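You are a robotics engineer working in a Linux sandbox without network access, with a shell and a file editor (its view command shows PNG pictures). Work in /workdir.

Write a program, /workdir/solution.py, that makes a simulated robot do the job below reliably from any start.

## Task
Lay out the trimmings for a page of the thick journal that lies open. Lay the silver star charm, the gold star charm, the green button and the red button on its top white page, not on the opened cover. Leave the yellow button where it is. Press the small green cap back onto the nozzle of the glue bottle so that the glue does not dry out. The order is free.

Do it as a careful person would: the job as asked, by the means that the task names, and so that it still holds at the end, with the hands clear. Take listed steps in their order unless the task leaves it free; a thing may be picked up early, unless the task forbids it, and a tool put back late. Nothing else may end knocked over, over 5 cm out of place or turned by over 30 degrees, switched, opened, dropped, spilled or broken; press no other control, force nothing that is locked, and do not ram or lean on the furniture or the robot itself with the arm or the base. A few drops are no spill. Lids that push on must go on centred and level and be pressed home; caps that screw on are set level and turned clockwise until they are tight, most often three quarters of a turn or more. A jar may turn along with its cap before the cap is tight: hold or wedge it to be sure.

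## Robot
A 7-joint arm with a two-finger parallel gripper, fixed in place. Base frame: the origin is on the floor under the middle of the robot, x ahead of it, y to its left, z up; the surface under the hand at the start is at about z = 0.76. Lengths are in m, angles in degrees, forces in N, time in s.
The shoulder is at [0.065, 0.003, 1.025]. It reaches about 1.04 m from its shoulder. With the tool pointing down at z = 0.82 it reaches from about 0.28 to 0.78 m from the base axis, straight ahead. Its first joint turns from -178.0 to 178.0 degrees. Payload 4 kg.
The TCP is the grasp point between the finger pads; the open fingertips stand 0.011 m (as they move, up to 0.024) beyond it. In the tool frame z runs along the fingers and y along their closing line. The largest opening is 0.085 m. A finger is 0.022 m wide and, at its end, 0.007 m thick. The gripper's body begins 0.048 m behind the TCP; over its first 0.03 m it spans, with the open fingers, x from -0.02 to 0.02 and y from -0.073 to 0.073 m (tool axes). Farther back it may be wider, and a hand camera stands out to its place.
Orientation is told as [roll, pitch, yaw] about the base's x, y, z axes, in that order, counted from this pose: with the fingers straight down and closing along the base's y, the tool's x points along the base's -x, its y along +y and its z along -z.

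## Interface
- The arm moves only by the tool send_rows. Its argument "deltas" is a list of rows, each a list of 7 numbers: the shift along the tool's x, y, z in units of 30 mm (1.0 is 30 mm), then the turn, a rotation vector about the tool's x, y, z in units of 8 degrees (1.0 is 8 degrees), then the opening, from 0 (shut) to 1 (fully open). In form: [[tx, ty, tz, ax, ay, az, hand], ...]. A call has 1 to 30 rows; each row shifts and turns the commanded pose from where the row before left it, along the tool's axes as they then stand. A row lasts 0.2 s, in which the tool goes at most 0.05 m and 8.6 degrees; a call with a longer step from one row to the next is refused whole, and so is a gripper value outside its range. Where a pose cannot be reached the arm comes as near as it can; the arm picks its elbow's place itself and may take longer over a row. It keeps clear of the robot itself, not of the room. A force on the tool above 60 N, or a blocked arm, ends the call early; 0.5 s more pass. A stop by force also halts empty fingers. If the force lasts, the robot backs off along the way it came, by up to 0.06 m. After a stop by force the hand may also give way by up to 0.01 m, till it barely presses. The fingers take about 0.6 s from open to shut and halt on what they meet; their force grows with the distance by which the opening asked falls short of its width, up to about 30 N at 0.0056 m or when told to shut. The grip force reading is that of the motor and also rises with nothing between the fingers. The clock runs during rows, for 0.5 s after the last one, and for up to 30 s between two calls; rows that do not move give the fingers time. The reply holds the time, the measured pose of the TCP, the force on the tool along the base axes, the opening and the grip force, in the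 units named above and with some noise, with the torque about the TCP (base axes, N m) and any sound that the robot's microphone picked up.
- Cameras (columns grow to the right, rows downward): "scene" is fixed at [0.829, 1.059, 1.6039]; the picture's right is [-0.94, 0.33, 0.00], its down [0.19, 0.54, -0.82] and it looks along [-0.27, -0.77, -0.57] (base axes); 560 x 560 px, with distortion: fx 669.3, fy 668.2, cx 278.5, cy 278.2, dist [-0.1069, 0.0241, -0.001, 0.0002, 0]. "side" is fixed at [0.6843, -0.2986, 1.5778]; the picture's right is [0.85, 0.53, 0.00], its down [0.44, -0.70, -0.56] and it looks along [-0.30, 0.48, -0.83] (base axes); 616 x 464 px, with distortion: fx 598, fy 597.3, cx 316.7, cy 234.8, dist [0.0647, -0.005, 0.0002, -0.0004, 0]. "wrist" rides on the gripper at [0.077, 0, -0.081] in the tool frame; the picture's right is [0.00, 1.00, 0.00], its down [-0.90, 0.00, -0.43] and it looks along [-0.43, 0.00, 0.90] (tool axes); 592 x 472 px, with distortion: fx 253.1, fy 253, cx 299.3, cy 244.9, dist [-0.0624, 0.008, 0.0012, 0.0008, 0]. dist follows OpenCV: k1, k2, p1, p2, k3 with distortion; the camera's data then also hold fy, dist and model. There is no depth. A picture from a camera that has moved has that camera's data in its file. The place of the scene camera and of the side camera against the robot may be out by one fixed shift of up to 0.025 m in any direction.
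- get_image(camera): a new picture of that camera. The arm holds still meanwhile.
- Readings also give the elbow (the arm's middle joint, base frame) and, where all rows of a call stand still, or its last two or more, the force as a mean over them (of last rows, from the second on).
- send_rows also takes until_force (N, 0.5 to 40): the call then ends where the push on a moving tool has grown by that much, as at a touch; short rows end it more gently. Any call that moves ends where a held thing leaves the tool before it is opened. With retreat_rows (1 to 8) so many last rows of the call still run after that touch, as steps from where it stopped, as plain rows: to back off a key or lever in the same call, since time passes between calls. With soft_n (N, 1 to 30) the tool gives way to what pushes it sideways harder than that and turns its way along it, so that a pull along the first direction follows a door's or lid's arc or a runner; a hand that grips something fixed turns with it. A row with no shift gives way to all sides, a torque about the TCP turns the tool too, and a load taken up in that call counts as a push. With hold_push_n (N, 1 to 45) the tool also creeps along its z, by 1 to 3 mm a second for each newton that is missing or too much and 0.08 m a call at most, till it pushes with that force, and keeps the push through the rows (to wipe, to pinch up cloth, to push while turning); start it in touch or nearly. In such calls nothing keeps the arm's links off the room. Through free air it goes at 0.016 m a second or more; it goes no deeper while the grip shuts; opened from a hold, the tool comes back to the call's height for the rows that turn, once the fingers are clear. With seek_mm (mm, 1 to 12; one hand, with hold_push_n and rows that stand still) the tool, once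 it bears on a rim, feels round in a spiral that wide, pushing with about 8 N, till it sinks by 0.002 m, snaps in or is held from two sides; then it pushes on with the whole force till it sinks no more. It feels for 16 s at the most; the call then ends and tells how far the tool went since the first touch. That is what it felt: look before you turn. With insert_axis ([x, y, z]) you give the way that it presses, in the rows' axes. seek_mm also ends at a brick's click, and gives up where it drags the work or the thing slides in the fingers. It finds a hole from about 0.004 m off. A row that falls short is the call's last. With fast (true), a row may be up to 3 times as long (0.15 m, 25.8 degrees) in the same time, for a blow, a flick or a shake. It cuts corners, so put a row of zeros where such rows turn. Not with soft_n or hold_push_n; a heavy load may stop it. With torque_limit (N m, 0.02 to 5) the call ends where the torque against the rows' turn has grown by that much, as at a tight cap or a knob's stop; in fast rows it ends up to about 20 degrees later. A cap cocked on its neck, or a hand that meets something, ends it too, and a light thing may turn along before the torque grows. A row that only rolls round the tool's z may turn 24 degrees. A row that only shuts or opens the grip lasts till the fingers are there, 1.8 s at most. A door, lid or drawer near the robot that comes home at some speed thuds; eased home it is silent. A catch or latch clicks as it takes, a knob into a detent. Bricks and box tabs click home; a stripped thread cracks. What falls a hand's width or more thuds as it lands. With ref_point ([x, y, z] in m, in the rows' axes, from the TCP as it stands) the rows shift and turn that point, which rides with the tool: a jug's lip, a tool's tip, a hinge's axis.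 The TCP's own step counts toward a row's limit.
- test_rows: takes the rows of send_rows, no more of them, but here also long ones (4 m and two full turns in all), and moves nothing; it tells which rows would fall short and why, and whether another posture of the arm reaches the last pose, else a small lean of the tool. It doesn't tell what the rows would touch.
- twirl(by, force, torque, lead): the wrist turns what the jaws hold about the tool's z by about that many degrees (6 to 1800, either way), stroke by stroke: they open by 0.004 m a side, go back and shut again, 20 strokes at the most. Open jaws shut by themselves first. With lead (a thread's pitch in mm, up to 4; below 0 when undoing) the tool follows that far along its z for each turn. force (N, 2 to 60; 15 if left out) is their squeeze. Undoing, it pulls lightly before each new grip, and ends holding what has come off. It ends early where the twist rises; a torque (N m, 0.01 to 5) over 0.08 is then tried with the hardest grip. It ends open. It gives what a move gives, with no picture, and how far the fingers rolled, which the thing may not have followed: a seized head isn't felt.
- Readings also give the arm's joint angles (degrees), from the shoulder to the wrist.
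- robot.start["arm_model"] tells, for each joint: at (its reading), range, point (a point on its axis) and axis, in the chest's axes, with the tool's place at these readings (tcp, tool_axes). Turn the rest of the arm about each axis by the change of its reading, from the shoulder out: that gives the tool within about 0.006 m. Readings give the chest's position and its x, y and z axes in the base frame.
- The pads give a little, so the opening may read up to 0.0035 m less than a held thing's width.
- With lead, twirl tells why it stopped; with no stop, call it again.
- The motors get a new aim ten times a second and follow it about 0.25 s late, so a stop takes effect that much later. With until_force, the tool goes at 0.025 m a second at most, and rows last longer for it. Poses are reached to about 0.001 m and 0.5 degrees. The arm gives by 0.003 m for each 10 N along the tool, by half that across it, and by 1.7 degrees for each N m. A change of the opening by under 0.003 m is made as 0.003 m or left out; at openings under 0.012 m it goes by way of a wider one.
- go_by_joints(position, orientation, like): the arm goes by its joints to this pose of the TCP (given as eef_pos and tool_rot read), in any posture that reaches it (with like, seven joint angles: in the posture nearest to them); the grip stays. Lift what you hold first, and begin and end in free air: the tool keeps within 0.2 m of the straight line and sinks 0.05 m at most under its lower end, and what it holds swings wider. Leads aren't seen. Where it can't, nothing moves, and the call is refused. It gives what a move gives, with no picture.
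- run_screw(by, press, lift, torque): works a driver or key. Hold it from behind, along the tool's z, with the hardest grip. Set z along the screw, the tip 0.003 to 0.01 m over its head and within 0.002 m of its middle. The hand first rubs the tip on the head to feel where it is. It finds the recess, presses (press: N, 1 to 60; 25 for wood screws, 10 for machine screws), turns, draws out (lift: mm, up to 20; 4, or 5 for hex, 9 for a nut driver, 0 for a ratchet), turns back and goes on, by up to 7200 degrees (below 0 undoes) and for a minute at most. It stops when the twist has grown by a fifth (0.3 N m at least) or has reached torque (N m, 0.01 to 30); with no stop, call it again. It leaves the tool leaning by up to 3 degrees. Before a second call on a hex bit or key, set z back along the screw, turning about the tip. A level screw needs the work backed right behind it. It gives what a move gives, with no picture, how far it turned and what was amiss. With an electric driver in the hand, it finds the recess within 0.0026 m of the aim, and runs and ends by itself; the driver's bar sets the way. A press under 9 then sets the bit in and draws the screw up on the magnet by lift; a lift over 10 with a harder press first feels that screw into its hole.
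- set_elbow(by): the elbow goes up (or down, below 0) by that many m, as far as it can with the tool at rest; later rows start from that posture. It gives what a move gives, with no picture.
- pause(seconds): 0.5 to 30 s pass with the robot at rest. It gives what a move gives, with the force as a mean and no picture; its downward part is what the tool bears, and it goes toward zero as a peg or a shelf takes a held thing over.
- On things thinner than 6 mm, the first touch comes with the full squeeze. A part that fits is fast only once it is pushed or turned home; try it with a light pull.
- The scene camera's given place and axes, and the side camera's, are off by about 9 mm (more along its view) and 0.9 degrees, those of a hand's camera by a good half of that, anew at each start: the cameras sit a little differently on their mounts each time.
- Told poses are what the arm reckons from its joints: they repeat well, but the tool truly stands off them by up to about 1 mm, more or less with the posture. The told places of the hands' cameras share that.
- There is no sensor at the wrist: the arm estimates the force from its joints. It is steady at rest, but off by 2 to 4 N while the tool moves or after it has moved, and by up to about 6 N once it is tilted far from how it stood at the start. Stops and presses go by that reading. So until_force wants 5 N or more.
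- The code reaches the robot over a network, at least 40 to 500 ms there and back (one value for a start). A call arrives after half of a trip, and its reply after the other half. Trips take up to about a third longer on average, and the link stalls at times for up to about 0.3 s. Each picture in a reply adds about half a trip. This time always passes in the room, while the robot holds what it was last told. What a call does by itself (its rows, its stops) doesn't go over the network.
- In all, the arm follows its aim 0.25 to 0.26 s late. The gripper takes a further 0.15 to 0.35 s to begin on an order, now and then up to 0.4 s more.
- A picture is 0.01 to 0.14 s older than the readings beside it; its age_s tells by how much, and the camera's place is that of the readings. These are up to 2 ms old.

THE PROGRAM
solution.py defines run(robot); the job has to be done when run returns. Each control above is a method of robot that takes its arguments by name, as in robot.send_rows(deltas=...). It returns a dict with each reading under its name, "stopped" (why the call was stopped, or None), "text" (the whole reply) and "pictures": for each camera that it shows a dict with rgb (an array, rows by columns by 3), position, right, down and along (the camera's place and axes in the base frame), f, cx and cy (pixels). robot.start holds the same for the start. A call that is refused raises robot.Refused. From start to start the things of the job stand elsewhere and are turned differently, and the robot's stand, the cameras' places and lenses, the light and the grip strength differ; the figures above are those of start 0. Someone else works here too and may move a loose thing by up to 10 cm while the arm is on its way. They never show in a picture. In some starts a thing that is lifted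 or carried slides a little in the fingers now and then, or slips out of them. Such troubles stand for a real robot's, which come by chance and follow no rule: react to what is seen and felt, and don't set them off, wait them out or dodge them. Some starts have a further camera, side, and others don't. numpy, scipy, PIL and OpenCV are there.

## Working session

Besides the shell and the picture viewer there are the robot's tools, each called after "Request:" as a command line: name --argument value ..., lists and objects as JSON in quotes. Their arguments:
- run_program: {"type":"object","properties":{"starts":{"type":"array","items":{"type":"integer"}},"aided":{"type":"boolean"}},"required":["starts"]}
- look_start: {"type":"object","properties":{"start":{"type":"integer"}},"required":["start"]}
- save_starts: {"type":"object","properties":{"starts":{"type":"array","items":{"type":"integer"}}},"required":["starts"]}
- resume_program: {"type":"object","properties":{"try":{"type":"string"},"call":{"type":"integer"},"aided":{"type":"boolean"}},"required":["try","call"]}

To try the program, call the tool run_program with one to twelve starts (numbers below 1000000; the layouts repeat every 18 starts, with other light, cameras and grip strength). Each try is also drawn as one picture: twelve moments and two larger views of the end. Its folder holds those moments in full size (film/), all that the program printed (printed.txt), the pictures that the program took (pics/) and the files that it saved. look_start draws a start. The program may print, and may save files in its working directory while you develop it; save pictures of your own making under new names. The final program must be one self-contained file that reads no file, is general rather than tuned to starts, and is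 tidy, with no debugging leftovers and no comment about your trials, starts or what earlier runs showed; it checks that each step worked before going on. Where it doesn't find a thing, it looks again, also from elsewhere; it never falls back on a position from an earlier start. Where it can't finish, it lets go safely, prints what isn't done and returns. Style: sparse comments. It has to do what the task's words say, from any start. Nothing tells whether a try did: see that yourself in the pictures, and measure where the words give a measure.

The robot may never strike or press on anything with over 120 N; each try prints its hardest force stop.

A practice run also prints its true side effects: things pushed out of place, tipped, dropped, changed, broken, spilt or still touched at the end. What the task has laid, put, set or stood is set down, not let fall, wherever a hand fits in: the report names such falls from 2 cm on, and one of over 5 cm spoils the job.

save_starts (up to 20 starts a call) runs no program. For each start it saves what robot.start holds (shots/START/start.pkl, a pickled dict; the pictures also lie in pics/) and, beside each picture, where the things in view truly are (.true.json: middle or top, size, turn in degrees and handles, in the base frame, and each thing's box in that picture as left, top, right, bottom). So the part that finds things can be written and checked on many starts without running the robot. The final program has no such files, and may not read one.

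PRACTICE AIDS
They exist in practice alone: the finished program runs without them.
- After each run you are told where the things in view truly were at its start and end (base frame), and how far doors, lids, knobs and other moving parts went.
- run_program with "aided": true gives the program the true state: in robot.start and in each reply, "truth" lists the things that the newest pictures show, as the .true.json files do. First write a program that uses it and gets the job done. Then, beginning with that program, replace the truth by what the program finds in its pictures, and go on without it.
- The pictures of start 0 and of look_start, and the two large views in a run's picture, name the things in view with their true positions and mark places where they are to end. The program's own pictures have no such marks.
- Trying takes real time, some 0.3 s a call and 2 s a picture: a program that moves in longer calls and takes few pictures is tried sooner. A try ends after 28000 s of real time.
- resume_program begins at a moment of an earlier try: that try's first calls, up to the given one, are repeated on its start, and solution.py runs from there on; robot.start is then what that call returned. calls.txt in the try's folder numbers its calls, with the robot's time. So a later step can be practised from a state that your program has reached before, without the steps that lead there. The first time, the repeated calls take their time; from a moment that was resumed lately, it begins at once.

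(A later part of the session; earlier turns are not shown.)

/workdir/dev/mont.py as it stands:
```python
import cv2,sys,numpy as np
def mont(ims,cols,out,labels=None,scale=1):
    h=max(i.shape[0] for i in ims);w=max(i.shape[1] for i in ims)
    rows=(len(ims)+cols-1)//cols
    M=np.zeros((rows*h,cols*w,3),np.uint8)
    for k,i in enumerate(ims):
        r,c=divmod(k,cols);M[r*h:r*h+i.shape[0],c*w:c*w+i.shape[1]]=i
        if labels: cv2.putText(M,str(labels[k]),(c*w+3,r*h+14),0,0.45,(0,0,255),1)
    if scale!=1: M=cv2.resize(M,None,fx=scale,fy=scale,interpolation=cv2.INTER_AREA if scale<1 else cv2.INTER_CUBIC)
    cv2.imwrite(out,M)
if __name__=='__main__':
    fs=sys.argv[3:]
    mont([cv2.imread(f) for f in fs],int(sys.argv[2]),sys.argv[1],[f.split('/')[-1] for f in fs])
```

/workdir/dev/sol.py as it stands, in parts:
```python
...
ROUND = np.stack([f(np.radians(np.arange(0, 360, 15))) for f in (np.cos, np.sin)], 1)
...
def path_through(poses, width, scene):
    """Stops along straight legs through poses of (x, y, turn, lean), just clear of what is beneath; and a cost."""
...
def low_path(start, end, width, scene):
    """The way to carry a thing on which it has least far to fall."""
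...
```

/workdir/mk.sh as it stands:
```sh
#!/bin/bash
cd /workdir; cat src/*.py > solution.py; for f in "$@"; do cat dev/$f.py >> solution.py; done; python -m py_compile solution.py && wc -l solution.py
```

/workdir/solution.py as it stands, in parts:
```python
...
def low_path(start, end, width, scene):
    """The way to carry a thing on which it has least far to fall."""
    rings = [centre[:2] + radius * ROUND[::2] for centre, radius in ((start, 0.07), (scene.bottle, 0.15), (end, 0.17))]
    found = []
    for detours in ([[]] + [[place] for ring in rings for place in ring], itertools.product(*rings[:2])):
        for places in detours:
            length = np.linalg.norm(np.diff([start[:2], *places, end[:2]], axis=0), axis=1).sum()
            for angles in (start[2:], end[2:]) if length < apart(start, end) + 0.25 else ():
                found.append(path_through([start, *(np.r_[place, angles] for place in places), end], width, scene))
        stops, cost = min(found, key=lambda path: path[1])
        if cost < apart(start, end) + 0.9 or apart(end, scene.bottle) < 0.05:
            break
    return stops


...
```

Request:
run_program --starts '[45,44,39]'

```text
start 45: the program ran to its end; ended at 104 s after 53 calls; force stops 0; side effects: none; picture: runs/030_start45/film.png
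truly, at the start (base frame, m): star charm middle [0.411, 0.026, 0.761], turned 120.0 degrees; journal's first page top [0.766, 0.179, 0.822], turned -151.0 degrees; button middle [0.577, 0.209, 0.762], turned -20.0 degrees; button middle [0.503, -0.179, 0.762], turned -91.0 degrees; star charm middle [0.372, -0.012, 0.761], turned 61.0 degrees; glue bottle middle [0.39, 0.357, 0.845], turned -166.0 degrees; button middle [0.535, -0.013, 0.762], turned -90.0 degrees; kelp chipboard shape middle [0.65, -0.161, 0.775], turned -90.0 degrees; sailing boat chipboard shape middle [0.648, -0.117, 0.775], turned -90.0 degrees; lighthouse chipboard shape middle [0.662, -0.08, 0.775], turned -90.0 degrees; seahorse chipboard shape middle [0.66, -0.051, 0.775], turned -90.0 degrees; starfish sticker middle [0.671, -0.242, 0.774], its own corners [[0.651, -0.216, 0.774], [0.651, -0.268, 0.774], [0.701, -0.268, 0.774], [0.701, -0.217, 0.774]], 100% lying open; kelp sticker middle [0.643, -0.304, 0.774], its own corners [[0.629, -0.275, 0.774], [0.629, -0.332, 0.774], [0.657, -0.332, 0.774], [0.657, -0.275, 0.774]], 100% lying open; fair winds sticker middle [0.676, -0.304, 0.774], its own corners [[0.664, -0.275, 0.774], [0.664, -0.332, 0.774], [0.688, -0.332, 0.774], [0.688, -0.275, 0.774]], 100% lying open; glue cap middle [0.47, 0.137, 0.771], turned -90.0 degrees
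truly, at the end (base frame, m): star charm middle [0.411, 0.026, 0.761], turned 120.0 degrees; journal's first page top [0.766, 0.179, 0.822], turned -151.0 degrees; button middle [0.577, 0.209, 0.762], turned -20.0 degrees; button middle [0.503, -0.179, 0.762], turned -91.0 degrees; star charm middle [0.372, -0.012, 0.761], turned 61.0 degrees; glue bottle middle [0.391, 0.357, 0.845], turned -165.0 degrees; glue cap middle [0.391, 0.357, 0.922], turned -44.0 degrees; button middle [0.535, -0.013, 0.762], turned -90.0 degrees; seahorse chipboard shape middle [0.66, -0.051, 0.775], turned -90.0 degrees; lighthouse chipboard shape middle [0.662, -0.08, 0.775], turned -90.0 degrees; sailing boat chipboard shape middle [0.648, -0.117, 0.775], turned -90.0 degrees; first journal insert middle [0.771, 0.183, 0.817], turned to -0.0 degrees (shut 0.0, open 180.0); second journal insert middle [0.771, 0.181, 0.806], turned to -0.0 degrees (shut 0.0, open 175.0); third journal insert middle [0.769, 0.179, 0.794], turned to -0.0 degrees (shut 0.0, open 160.0); journal middle [0.767, 0.186, 0.78], turned -167.0 degrees; kelp chipboard shape middle [0.65, -0.161, 0.775], turned -90.0 degrees
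truly, parts that move: first journal insert turns from 0 (shut) to 180 (open) degrees: -0 at the start, -0 to -0 on the way, -0 at the end; second journal insert turns from 0 (shut) to 175 (open) degrees: -0 at the start, -0 to -0 on the way, -0 at the end; third journal insert turns from 0 (shut) to 160 (open) degrees: -0 at the start, -0 to -0 on the way, -0 at the end; journal cover turns from 0 (shut) to 190 (open) degrees: 186.4 at the start, 186.4 to 186.4 on the way, 186.4 at the end
done

start 44: the program ran to its end; ended at 105 s after 52 calls; force stops 0; side effects: none; picture: runs/030_start44/film.png
truly, at the start (base frame, m): star charm middle [0.356, 0.018, 0.761], turned -156.0 degrees; journal's first page top [0.667, 0.243, 0.833], turned 71.0 degrees; button middle [0.297, -0.058, 0.762], turned -116.0 degrees; button middle [0.484, 0.055, 0.762], turned -70.0 degrees; star charm middle [0.412, 0.165, 0.761], turned 86.0 degrees; glue bottle middle [0.35, 0.279, 0.845], turned -154.0 degrees; first journal insert middle [0.665, 0.237, 0.827], turned to 9.9 degrees (shut 0.0, open 180.0); second journal insert middle [0.665, 0.241, 0.806], turned to -0.0 degrees (shut 0.0, open 175.0); third journal insert middle [0.665, 0.244, 0.794], turned to -0.0 degrees (shut 0.0, open 160.0); journal cover middle [0.626, 0.131, 0.801], turned to 190.0 degrees (shut 0.0, open 190.0); journal middle [0.671, 0.24, 0.78], turned 56.0 degrees; seahorse chipboard shape middle [0.61, 0.049, 0.775], turned -90.0 degrees; lighthouse chipboard shape middle [0.612, 0.02, 0.775], turned -90.0 degrees; eraser middle [0.57, 0.55, 0.766], turned -70.0 degrees; sailing boat chipboard shape middle [0.598, -0.017, 0.775], turned -90.0 degrees; jellyfish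 chipboard shape middle [0.705, 0.042, 0.775], turned -90.0 degrees
truly, at the end (base frame, m): star charm middle [0.356, 0.018, 0.761], turned -156.0 degrees; journal's first page top [0.667, 0.243, 0.833], turned 71.0 degrees; button middle [0.297, -0.058, 0.762], turned -116.0 degrees; button middle [0.484, 0.055, 0.762], turned -70.0 degrees; star charm middle [0.412, 0.165, 0.761], turned 86.0 degrees; glue bottle middle [0.35, 0.279, 0.845], turned -154.0 degrees; glue cap middle [0.35, 0.279, 0.922], turned -48.0 degrees; journal cover middle [0.626, 0.131, 0.801], turned to 190.0 degrees (shut 0.0, open 190.0); seahorse chipboard shape middle [0.61, 0.049, 0.775], turned -90.0 degrees; lighthouse chipboard shape middle [0.612, 0.02, 0.775], turned -90.0 degrees; sailing boat chipboard shape middle [0.598, -0.017, 0.775], turned -90.0 degrees; first journal insert middle [0.665, 0.237, 0.827], turned to 9.9 degrees (shut 0.0, open 180.0); kelp chipboard shape middle [0.6, -0.061, 0.775], turned -90.0 degrees; second journal insert middle [0.665, 0.241, 0.806], turned to -0.0 degrees (shut 0.0, open 175.0); third journal insert middle [0.665, 0.244, 0.794], turned to -0.0 degrees (shut 0.0, open 160.0); journal middle [0.671, 0.24, 0.78], turned 56.0 degrees
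truly, parts that move: first journal insert turns from 0 (shut) to 180 (open) degrees: 9.9 at the start, 9.9 to 9.9 on the way, 9.9 at the end; second journal insert turns from 0 (shut) to 175 (open) degrees: -0 at the start, -0 to -0 on the way, -0 at the end; third journal insert turns from 0 (shut) to 160 (open) degrees: -0 at the start, -0 to -0 on the way, -0 at the end; journal cover turns from 0 (shut) to 190 (open) degrees: 190 at the start, 190 to 190 on the way, 190 at the end
done

start 39: the program ran to its end; ended at 124 s after 65 calls; force stops 0; side effects: none; picture: runs/030_start39/film.png
truly, at the start (base frame, m): star charm middle [0.458, -0.118, 0.761], turned -75.0 degrees; journal's first page top [0.746, 0.143, 0.834], turned 106.0 degrees; button middle [0.372, -0.253, 0.762], turned -134.0 degrees; button middle [0.392, -0.37, 0.762], turned -21.0 degrees; star charm middle [0.35, -0.155, 0.761], turned 45.0 degrees; glue bottle middle [0.428, 0.2, 0.845], turned 29.0 degrees; glue cap middle [0.42, -0.081, 0.771], turned -90.0 degrees; button middle [0.485, -0.231, 0.762], turned -90.0 degrees; sailing boat chipboard shape middle [0.598, -0.117, 0.775], turned -90.0 degrees; kelp chipboard shape middle [0.6, -0.161, 0.775], turned -90.0 degrees; lighthouse chipboard shape middle [0.612, -0.08, 0.775], turned -90.0 degrees; seahorse chipboard shape middle [0.61, -0.051, 0.775], turned -90.0 degrees; starfish sticker middle [0.621, -0.242, 0.774], its own corners [[0.601, -0.216, 0.774], [0.601, -0.268, 0.774], [0.651, -0.268, 0.774], [0.651, -0.216, 0.774]], 100% lying open; kelp sticker middle [0.593, -0.304, 0.774], its own corners [[0.579, -0.275, 0.774], [0.579, -0.332, 0.774], [0.607, -0.332, 0.774], [0.607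, -0.275, 0.774]], 100% lying open; fair winds sticker middle [0.626, -0.304, 0.774], its own corners [[0.614, -0.275, 0.774], [0.614, -0.332, 0.774], [0.638, -0.332, 0.774], [0.638, -0.275, 0.774]], 100% lying open; jellyfish chipboard shape middle [0.705, -0.058, 0.775], turned -90.0 degrees
truly, at the end (base frame, m): star charm middle [0.458, -0.118, 0.761], turned -75.0 degrees; journal's first page top [0.746, 0.143, 0.834], turned 106.0 degrees; button middle [0.372, -0.253, 0.762], turned -134.0 degrees; button middle [0.392, -0.37, 0.762], turned -21.0 degrees; star charm middle [0.35, -0.155, 0.761], turned 45.0 degrees; glue bottle middle [0.428, 0.2, 0.845], turned 29.0 degrees; glue cap middle [0.428, 0.2, 0.922], turned 170.0 degrees; seahorse chipboard shape middle [0.61, -0.051, 0.775], turned -90.0 degrees; lighthouse chipboard shape middle [0.612, -0.08, 0.775], turned -90.0 degrees; first journal insert middle [0.748, 0.137, 0.828], turned to 10.7 degrees (shut 0.0, open 180.0); sailing boat chipboard shape middle [0.598, -0.117, 0.775], turned -90.0 degrees; second journal insert middle [0.745, 0.14, 0.806], turned to -0.0 degrees (shut 0.0, open 175.0); third journal insert middle [0.744, 0.143, 0.794], turned to -0.0 degrees (shut 0.0, open 160.0); journal middle [0.751, 0.143, 0.78], turned 91.0 degrees; kelp chipboard shape middle [0.6, -0.161, 0.775], turned -90.0 degrees; jellyfish chipboard shape middle [0.705, -0.058, 0.775], turned -90.0 degrees
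truly, parts that move: first journal insert turns from 0 (shut) to 180 (open) degrees: 10.7 at the start, 10.7 to 10.7 on the way, 10.7 at the end; second journal insert turns from 0 (shut) to 175 (open) degrees: -0 at the start, -0 to -0 on the way, -0 at the end; third journal insert turns from 0 (shut) to 160 (open) degrees: -0 at the start, -0 to -0 on the way, -0 at the end; journal cover turns from 0 (shut) to 190 (open) degrees: 190 at the start, 190 to 190 on the way, 190 at the end; trinket box lid turns from 0 (shut) to 110 (open) degrees: -0 at the start, -0 to -0 on the way, -0 at the end
cap: it slipped from the fingers
done
```

```bash
cd /workdir && for s in 45 44 39; do echo == $s; sed -n '/^stock/,$p' runs/030_start$s/log.txt | grep -E "way|bottle [TF]|snap|DONE c|DONE p|!" | sed 's/ q \[[^]]*\]//' | cut -c1-150; done
```

```text
== 45
  way [0.4609, 0.1352, 0.7913] 0.2344 24.0 0.022 None cost 0.6003 rank 0
  bottle False [0.3905, 0.3562, 0.8986]
  way [0.3844, 0.3484, 0.945] 47.1427 24.0 None None cost 0.1185 rank 0
  bottle True [0.3906, 0.3562, 0.8985]
    send 1  at [0.3847, 0.3494, 0.9429] turn 48 lean 25.0 w 0.0112 F [-1.7, -1.9, 19.1] t 90.7  : snap
DONE check_cap [] True
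DONE cap_bottle [] True
== 44
  way [0.4151, -0.0619, 0.7906] 2.2733 12.0 0.022 None cost 0.3027 rank 0
  bottle True [0.3483, 0.2806, 0.8985]
  way [0.3454, 0.2774, 0.9451] 44.229 12.0 None None cost 0.1044 rank 0
  bottle True [0.3496, 0.2788, 0.8985]
    send 1  at [0.3473, 0.2763, 0.943] turn 45 lean 12.9 w 0.0121 F [-0.3, -0.7, 19.5] t 95.4  : snap
DONE check_cap [] True
DONE cap_bottle [] True
== 39
  way [0.4244, -0.0807, 0.7906] -0.6528 -12.0 0.022 None cost 0.3005 rank 0
  bottle False [0.4275, 0.2002, 0.8976]
  way [0.4322, 0.2032, 0.9451] 28.5751 -12.0 None None cost 0.0734 rank 0
  ! send Trouble('it slipped from the fingers') at [0.5529, 0.1278, 0.8545] turn 0 lean -11.8 w 0.0 F [0.0, -0.2, -0.3] t 78.5 stopped in row 13: the 
  ! cap_bottle Trouble('it slipped from the fingers') 
  ! attempt Trouble('it slipped from the fingers') 
  bottle True [0.426, 0.2004, 0.8953]
  way [0.545, 0.1243, 0.8046] 97.8106 -12.0 0.022 None cost 0.3183 rank 0
  bottle True [0.4271, 0.2003, 0.8985]
  way [0.4317, 0.2025, 0.9441] 28.6193 -12.0 None None cost 0.1735 rank 0
  bottle True [0.4278, 0.2002, 0.8985]
    send 1  at [0.4331, 0.2027, 0.9453] turn 28 lean -11.7 w 0.0113 F [-1.2, 1.6, 12.9] t 116.0  : snap
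DONE check_cap [] True
DONE cap_bottle [] True
```

```bash
cd /workdir/dev && grep -E "^page" ../runs/030_start39/log.txt | head -1; python - <<'E'
from data import *
import types
sc=types.SimpleNamespace(page=dict(at=np.array([0.745,0.146,0.822]),turn=np.radians(106),raised=True),bottle=np.array([0.4275,0.2002,0.8976]),edge=0.35)
for lean in (-12,0):
    a=np.array([0.4244,-0.0807,-0.65,lean]); b=np.array([0.4322,0.2032,28.6,lean]) if lean else np.array([0.4275,0.2,28.6,0])
    st,c=S.path_through([a,b],0.011,sc); print('direct',c,[(s[0].round(3).tolist(),round(s[1])) for s in st])
    st=S.low_path(a,b,0.011,sc); print('chosen',[(s[0].round(3).tolist(),round(s[1])) for s in st])
    res=[]
    for p in sc.bottle[:2]+0.15*S.ROUND[::2]:
        res.append([round(S.path_through([a,np.r_[p,x],b],0.011,sc)[1],2) for x in (a[2:],b[2:])])
    print(np.array(res).T)
E
```

```text
page 6.8s True ([0.7472, 0.1428, 0.822], 106, 0.94)
direct 1.860243758201222 [([0.424, -0.081, 0.821], -1), ([0.427, -0.001, 0.821], 8), ([0.429, 0.101, 0.986], 18), ([0.432, 0.203, 0.986], 29)]
chosen [([0.424, -0.081, 0.821], -1), ([0.545, 0.106, 0.821], -1), ([0.551, 0.115, 0.83], -1), ([0.557, 0.125, 0.848], -1), ([0.557, 0.125, 0.848], -1), ([0.486, 0.17, 0.986], 16), ([0.432, 0.203, 0.986], 29)]
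[[1.86 1.93 4.4  4.16 4.   6.64 7.73 6.77 1.96 1.85 1.85 1.73]
 [1.85 1.84 4.38 4.26 4.16 8.96 7.35 6.26 2.1  1.88 1.91 1.84]]
direct 1.8825326060568761 [([0.424, -0.081, 0.819], -1), ([0.425, -0.011, 0.819], 7), ([0.426, 0.095, 0.984], 18), ([0.428, 0.2, 0.984], 29)]
chosen [([0.424, -0.081, 0.819], -1), ([0.426, -0.01, 0.819], 18), ([0.427, -0.0, 0.825], 21), ([0.427, 0.03, 0.875], 29), ([0.427, 0.03, 0.875], 29), ([0.427, 0.098, 0.984], 29), ([0.428, 0.2, 0.984], 29)]
[[2.02 3.89 4.12 4.18 4.11 7.59 8.46 6.64 1.87 1.83 1.85 1.93]
 [2.   3.96 4.05 4.18 3.98 8.73 8.49 6.75 2.01 1.86 1.91 1.92]]
```

```bash
cd /workdir && python - <<'E'
def sub(f,a,b):
    f='src/'+f+'.py'; s=open(f).read(); assert s.count(a)==1,(f,a,s.count(a)); open(f,'w').write(s.replace(a,b))
sub('g_plan','''                found.append(path_through([start, *(np.r_[place, angles] for place in places), end], width, scene))
''','''                stops, cost = path_through([start, *(np.r_[place, angles] for place in places), end], width, scene)
                found.append((stops, cost + 0.15 * len(places)))
''')
E
./mk.sh; awk 'length>120' solution.py | wc -l; cp solution.py final_b.py; rm -rf src_v4; cp -r src src_v4
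```

```text
1420 solution.py
0
```

Request:
run_program --starts '[62,51,52,53,54,55]'

```text
start 62: the program ran to its end; ended at 264 s after 128 calls; force stops 0; side effects: none; picture: runs/031_start62/film.png
truly, at the start (base frame, m): star charm middle [0.356, 0.018, 0.761], turned -156.0 degrees; journal's first page top [0.667, 0.243, 0.833], turned 71.0 degrees; button middle [0.297, -0.058, 0.762], turned -116.0 degrees; button middle [0.484, 0.055, 0.762], turned -70.0 degrees; star charm middle [0.412, 0.165, 0.761], turned 86.0 degrees; glue bottle middle [0.35, 0.279, 0.845], turned -154.0 degrees
truly, at the end (base frame, m): star charm middle [0.631, 0.281, 0.824], turned -155.0 degrees; journal's first page top [0.668, 0.246, 0.822], turned 71.0 degrees; button middle [0.673, 0.266, 0.824], turned -113.0 degrees; button middle [0.661, 0.223, 0.824], turned -67.0 degrees; star charm middle [0.617, 0.236, 0.824], turned 94.0 degrees; glue bottle middle [0.35, 0.279, 0.845], turned -154.0 degrees; glue cap middle [0.35, 0.279, 0.922], turned -68.0 degrees; journal cover middle [0.625, 0.13, 0.81], turned to 190.0 degrees (shut 0.0, open 190.0); seahorse chipboard shape middle [0.61, 0.049, 0.775], turned -90.0 degrees; lighthouse chipboard shape middle [0.612, 0.02, 0.775], turned -90.0 degrees; sailing boat chipboard shape middle [0.598, -0.017, 0.775], turned -90.0 degrees; first journal insert middle [0.666, 0.239, 0.817], turned to -0.0 degrees (shut 0.0, open 180.0); kelp chipboard shape middle [0.6, -0.061, 0.775], turned -90.0 degrees; second journal insert middle [0.665, 0.241, 0.806], turned to -0.0 degrees (shut 0.0, open 175.0); third journal insert middle [0.665, 0.244, 0.794], turned to -0.0 degrees (shut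 0.0, open 160.0); journal middle [0.671, 0.24, 0.78], turned 56.0 degrees
truly, parts that move: journal cover turns from 0 (shut) to 190 (open) degrees: 190 at the start, 190 to 190 on the way, 190 at the end; first journal insert turns from 0 (shut) to 180 (open) degrees: 9.9 at the start, -0 to 9.9 on the way, -0 at the end; second journal insert turns from 0 (shut) to 175 (open) degrees: -0 at the start, -0 to -0 on the way, -0 at the end; third journal insert turns from 0 (shut) to 160 (open) degrees: -0 at the start, -0 to -0 on the way, -0 at the end; trinket box lid turns from 0 (shut) to 110 (open) degrees: -0 at the start, -0 to -0 on the way, -0 at the end
done

start 51: the program ran to its end; ended at 236 s after 151 calls; force stops 0; side effects: none; picture: runs/031_start51/film.png
truly, at the start (base frame, m): star charm middle [0.482, -0.083, 0.761], turned -142.0 degrees; journal's first page top [0.766, 0.169, 0.835], turned 91.0 degrees; button middle [0.608, 0.022, 0.762], turned -108.0 degrees; button middle [0.553, -0.181, 0.762], turned -39.0 degrees; star charm middle [0.583, -0.026, 0.761], turned -122.0 degrees; glue bottle middle [0.543, 0.139, 0.845], turned -64.0 degrees; glue cap middle [0.406, 0.02, 0.771], turned -90.0 degrees
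truly, at the end (base frame, m): star charm middle [0.72, 0.192, 0.824], turned -145.0 degrees; journal's first page top [0.766, 0.172, 0.822], turned 91.0 degrees; button middle [0.766, 0.191, 0.824], turned -113.0 degrees; button middle [0.766, 0.147, 0.824], turned -41.0 degrees; star charm middle [0.721, 0.142, 0.824], turned -123.0 degrees; glue bottle middle [0.543, 0.138, 0.845], turned -64.0 degrees; glue cap middle [0.543, 0.138, 0.922], turned -94.0 degrees; button middle [0.471, -0.13, 0.762], turned -90.0 degrees; first journal insert middle [0.767, 0.166, 0.817], turned to -0.0 degrees (shut 0.0, open 180.0); journal cover middle [0.766, 0.049, 0.81], turned to 190.0 degrees (shut 0.0, open 190.0); second journal insert middle [0.765, 0.166, 0.806], turned to -0.0 degrees (shut 0.0, open 175.0); seahorse chipboard shape middle [0.71, -0.051, 0.775], turned -90.0 degrees; third journal insert middle [0.764, 0.169, 0.794], turned to -0.0 degrees (shut 0.0, open 160.0); journal middle [0.771, 0.168, 0.78], turned 76.0 degrees; lighthouse chipboard shape middle [0.712, -0.08, 0.775], turned -90.0 degrees; sailing boat chipboard shape middle [0.698, -0.117, 0.775], turned -90.0 degrees
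truly, parts that move: first journal insert turns from 0 (shut) to 180 (open) degrees: 11.3 at the start, -0 to 11.3 on the way, -0 at the end; second journal insert turns from 0 (shut) to 175 (open) degrees: -0 at the start, -0 to -0 on the way, -0 at the end; journal cover turns from 0 (shut) to 190 (open) degrees: 190 at the start, 190 to 190 on the way, 190 at the end; third journal insert turns from 0 (shut) to 160 (open) degrees: -0 at the start, -0 to -0 on the way, -0 at the end; trinket box lid turns from 0 (shut) to 110 (open) degrees: -0 at the start, -0 to -0 on the way, -0 at the end
done

start 52: the program ran to its end; ended at 239 s after 131 calls; force stops 0; side effects: none; picture: runs/031_start52/film.png
truly, at the start (base frame, m): star charm middle [0.496, -0.238, 0.761], turned -154.0 degrees; journal's first page top [0.73, 0.198, 0.836], turned -87.0 degrees; button middle [0.493, 0.012, 0.762], turned -125.0 degrees; button middle [0.511, -0.02, 0.762], turned 36.0 degrees; star charm middle [0.463, -0.165, 0.761], turned 138.0 degrees; glue bottle middle [0.554, 0.281, 0.845], turned 6.0 degrees; first journal insert middle [0.729, 0.203, 0.83], turned to 12.5 degrees (shut 0.0, open 180.0); journal cover middle [0.728, 0.315, 0.798], turned to 190.0 degrees (shut 0.0, open 190.0); second journal insert middle [0.731, 0.199, 0.806], turned to -0.0 degrees (shut 0.0, open 175.0); eraser middle [0.62, 0.5, 0.766], turned -70.0 degrees; third journal insert middle [0.732, 0.196, 0.794], turned to -0.0 degrees (shut 0.0, open 160.0); journal middle [0.725, 0.198, 0.78], turned -103.0 degrees
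truly, at the end (base frame, m): star charm middle [0.681, 0.217, 0.824], turned -152.0 degrees; journal's first page top [0.73, 0.194, 0.822], turned -87.0 degrees; button middle [0.729, 0.218, 0.824], turned -120.0 degrees; button middle [0.731, 0.172, 0.824], turned 40.0 degrees; star charm middle [0.681, 0.175, 0.824], turned 141.0 degrees; glue bottle middle [0.554, 0.281, 0.845], turned 6.0 degrees; glue cap middle [0.554, 0.281, 0.922], turned -46.0 degrees; seahorse chipboard shape middle [0.66, -0.001, 0.775], turned -90.0 degrees; lighthouse chipboard shape middle [0.662, -0.03, 0.775], turned -90.0 degrees; first journal insert middle [0.729, 0.2, 0.817], turned to -0.0 degrees (shut 0.0, open 180.0); sailing boat chipboard shape middle [0.648, -0.067, 0.775], turned -90.0 degrees; second journal insert middle [0.731, 0.199, 0.806], turned to -0.0 degrees (shut 0.0, open 175.0); third journal insert middle [0.732, 0.196, 0.794], turned to -0.0 degrees (shut 0.0, open 160.0); kelp chipboard shape middle [0.65, -0.111, 0.775], turned -90.0 degrees; journal middle [0.725, 0.198, 0.78], turned -103.0 degrees; journal cover middle [0.728, 0.317, 0.81], turned to 190.0 degrees (shut 0.0, open 190.0)
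truly, parts that move: first journal insert turns from 0 (shut) to 180 (open) degrees: 12.5 at the start, -0 to 12.5 on the way, -0 at the end; journal cover turns from 0 (shut) to 190 (open) degrees: 190 at the start, 190 to 190 on the way, 190 at the end; second journal insert turns from 0 (shut) to 175 (open) degrees: -0 at the start, -0 to -0 on the way, -0 at the end; third journal insert turns from 0 (shut) to 160 (open) degrees: -0 at the start, -0 to -0 on the way, -0 at the end; trinket box lid turns from 0 (shut) to 110 (open) degrees: -0 at the start, -0 to -0 on the way, -0 at the end
done

start 53: the program ran to its end; ended at 235 s after 145 calls; force stops 0; side effects: none; picture: runs/031_start53/film.png
truly, at the start (base frame, m): star charm middle [0.535, 0.253, 0.761], turned -134.0 degrees; journal's first page top [0.679, 0.132, 0.834], turned 107.0 degrees; button middle [0.438, -0.265, 0.762], turned -57.0 degrees; button middle [0.519, 0.057, 0.762], turned -42.0 degrees; star charm middle [0.417, 0.319, 0.761], turned -84.0 degrees; glue bottle middle [0.367, 0.148, 0.845], turned 59.0 degrees; glue cap middle [0.355, 0.02, 0.771], turned -90.0 degrees; first journal insert middle [0.681, 0.127, 0.828], turned to 10.6 degrees (shut 0.0, open 180.0); button middle [0.42, -0.13, 0.762], turned -90.0 degrees; second journal insert middle [0.678, 0.129, 0.806], turned to -0.0 degrees (shut 0.0, open 175.0); seahorse chipboard shape middle [0.66, -0.051, 0.775], turned -90.0 degrees; journal cover middle [0.71, 0.017, 0.8], turned to 190.0 degrees (shut 0.0, open 190.0); third journal insert middle [0.677, 0.132, 0.794], turned to -0.0 degrees (shut 0.0, open 160.0); lighthouse chipboard shape middle [0.662, -0.08, 0.775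], turned -90.0 degrees; sailing boat chipboard shape middle [0.648, -0.117, 0.775], turned -90.0 degrees; journal middle [0.684, 0.132, 0.78], turned 91.0 degrees
truly, at the end (base frame, m): star charm middle [0.641, 0.097, 0.824], turned -133.0 degrees; journal's first page top [0.678, 0.135, 0.822], turned 107.0 degrees; button middle [0.685, 0.11, 0.824], turned -62.0 degrees; button middle [0.672, 0.154, 0.824], turned -50.0 degrees; star charm middle [0.628, 0.139, 0.824], turned -76.0 degrees; glue bottle middle [0.367, 0.148, 0.845], turned 59.0 degrees; glue cap middle [0.367, 0.148, 0.922], turned -90.0 degrees; first journal insert middle [0.68, 0.128, 0.817], turned to -0.0 degrees (shut 0.0, open 180.0); second journal insert middle [0.678, 0.129, 0.806], turned to -0.0 degrees (shut 0.0, open 175.0); third journal insert middle [0.677, 0.132, 0.794], turned to -0.0 degrees (shut 0.0, open 160.0); journal middle [0.684, 0.132, 0.78], turned 91.0 degrees; journal cover middle [0.711, 0.016, 0.81], turned to 190.0 degrees (shut 0.0, open 190.0); button middle [0.42, -0.13, 0.762], turned -90.0 degrees; seahorse chipboard shape middle [0.66, -0.051, 0.775], turned -90.0 degrees; lighthouse chipboard shape middle [0.662, -0.08, 0.775], turned -90.0 degrees; sailing boat chipboard shape middle [0.648, -0.117, 0.775], turned -90.0 degrees
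truly, parts that move: first journal insert turns from 0 (shut) to 180 (open) degrees: 10.6 at the start, -0 to 10.6 on the way, -0 at the end; second journal insert turns from 0 (shut) to 175 (open) degrees: -0 at the start, -0 to -0 on the way, -0 at the end; journal cover turns from 0 (shut) to 190 (open) degrees: 190 at the start, 190 to 190 on the way, 190 at the end; third journal insert turns from 0 (shut) to 160 (open) degrees: -0 at the start, -0 to -0 on the way, -0 at the end
done

start 54: the program ran to its end; ended at 224 s after 127 calls; force stops 0; side effects: none; picture: runs/031_start54/film.png
truly, at the start (base frame, m): star charm middle [0.402, 0.028, 0.761], turned 16.0 degrees; journal's first page top [0.729, 0.164, 0.822], turned 162.0 degrees; button middle [0.469, -0.004, 0.762], turned 71.0 degrees; button middle [0.32, 0.214, 0.762], turned -123.0 degrees; star charm middle [0.329, 0.18, 0.761], turned 136.0 degrees; glue bottle middle [0.504, 0.405, 0.845], turned -77.0 degrees; glue cap middle [0.42, 0.211, 0.771], turned -90.0 degrees; eraser middle [0.57, 0.45, 0.766], turned -70.0 degrees
truly, at the end (base frame, m): star charm middle [0.71, 0.171, 0.824], turned 25.0 degrees; journal's first page top [0.729, 0.164, 0.822], turned 162.0 degrees; button middle [0.724, 0.216, 0.824], turned 70.0 degrees; button middle [0.74, 0.113, 0.824], turned -120.0 degrees; star charm middle [0.696, 0.129, 0.824], turned 139.0 degrees; glue bottle middle [0.504, 0.405, 0.845], turned -76.0 degrees; button middle [0.485, 0.061, 0.762], turned -90.0 degrees; glue cap middle [0.504, 0.405, 0.922], turned 13.0 degrees; seahorse chipboard shape middle [0.61, -0.051, 0.775], turned -90.0 degrees; lighthouse chipboard shape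 middle [0.612, -0.08, 0.775], turned -90.0 degrees; first journal insert middle [0.736, 0.162, 0.817], turned to -0.0 degrees (shut 0.0, open 180.0); second journal insert middle [0.734, 0.161, 0.806], turned to -0.0 degrees (shut 0.0, open 175.0); sailing boat chipboard shape middle [0.598, -0.117, 0.775], turned -90.0 degrees; third journal insert middle [0.731, 0.161, 0.794], turned to -0.0 degrees (shut 0.0, open 160.0); journal middle [0.735, 0.167, 0.78], turned 147.0 degrees; kelp chipboard shape middle [0.6, -0.16, 0.775], turned -90.0 degrees
truly, parts that move: first journal insert turns from 0 (shut) to 180 (open) degrees: -0 at the start, -0 to -0 on the way, -0 at the end; second journal insert turns from 0 (shut) to 175 (open) degrees: -0 at the start, -0 to -0 on the way, -0 at the end; third journal insert turns from 0 (shut) to 160 (open) degrees: -0 at the start, -0 to -0 on the way, -0 at the end; journal cover turns from 0 (shut) to 190 (open) degrees: 185.8 at the start, 185.8 to 185.8 on the way, 185.8 at the end; trinket box lid turns from 0 (shut) to 110 (open) degrees: -0 at the start, -0 to -0 on the way, -0 at the end
done

start 55: the program ran to its end; ended at 196 s after 128 calls; force stops 0; side effects: none; picture: runs/031_start55/film.png
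truly, at the start (base frame, m): star charm middle [0.464, 0.412, 0.761], turned -24.0 degrees; journal's first page top [0.769, 0.149, 0.84], turned 14.0 degrees; button middle [0.457, -0.024, 0.762], turned -141.0 degrees; button middle [0.629, 0.273, 0.762], turned 90.0 degrees; star charm middle [0.408, 0.149, 0.761], turned 11.0 degrees; glue bottle middle [0.535, 0.268, 0.845], turned -75.0 degrees; glue cap middle [0.52, 0.198, 0.771], turned -90.0 degrees
truly, at the end (base frame, m): star charm middle [0.737, 0.189, 0.824], turned -22.0 degrees; journal's first page top [0.774, 0.151, 0.822], turned 14.0 degrees; button middle [0.783, 0.203, 0.824], turned -31.0 degrees; button middle [0.759, 0.097, 0.824], turned -12.0 degrees; star charm middle [0.752, 0.146, 0.824], turned 11.0 degrees; glue bottle middle [0.535, 0.269, 0.845], turned -75.0 degrees; glue cap middle [0.535, 0.269, 0.922], turned -11.0 degrees; journal cover middle [0.654, 0.123, 0.81], turned to 190.0 degrees (shut 0.0, open 190.0); button middle [0.585, 0.048, 0.762], turned -90.0 degrees; first journal insert middle [0.768, 0.149, 0.817], turned to -0.0 degrees (shut 0.0, open 180.0); second journal insert middle [0.768, 0.151, 0.806], turned to -0.0 degrees (shut 0.0, open 175.0); seahorse chipboard shape middle [0.71, -0.051, 0.775], turned -90.0 degrees; third journal insert middle [0.771, 0.152, 0.794], turned to -0.0 degrees (shut 0.0, open 160.0); lighthouse chipboard shape middle [0.712, -0.08, 0.775], turned -90.0 degrees; journal middle [0.771, 0.145, 0.78], turned -1.0 degrees; sailing boat chipboard shape middle [0.698, -0.117, 0.775], turned -90.0 degrees
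truly, parts that move: journal cover turns from 0 (shut) to 190 (open) degrees: 190 at the start, 190 to 190 on the way, 190 at the end; first journal insert turns from 0 (shut) to 180 (open) degrees: 15.7 at the start, -0 to 15.7 on the way, -0 at the end; second journal insert turns from 0 (shut) to 175 (open) degrees: -0 at the start, -0 to -0 on the way, -0 at the end; third journal insert turns from 0 (shut) to 160 (open) degrees: -0 at the start, -0 to -0 on the way, -0 at the end; trinket box lid turns from 0 (shut) to 110 (open) degrees: -0 at the start, -0 to -0 on the way, -0 at the end
done
```

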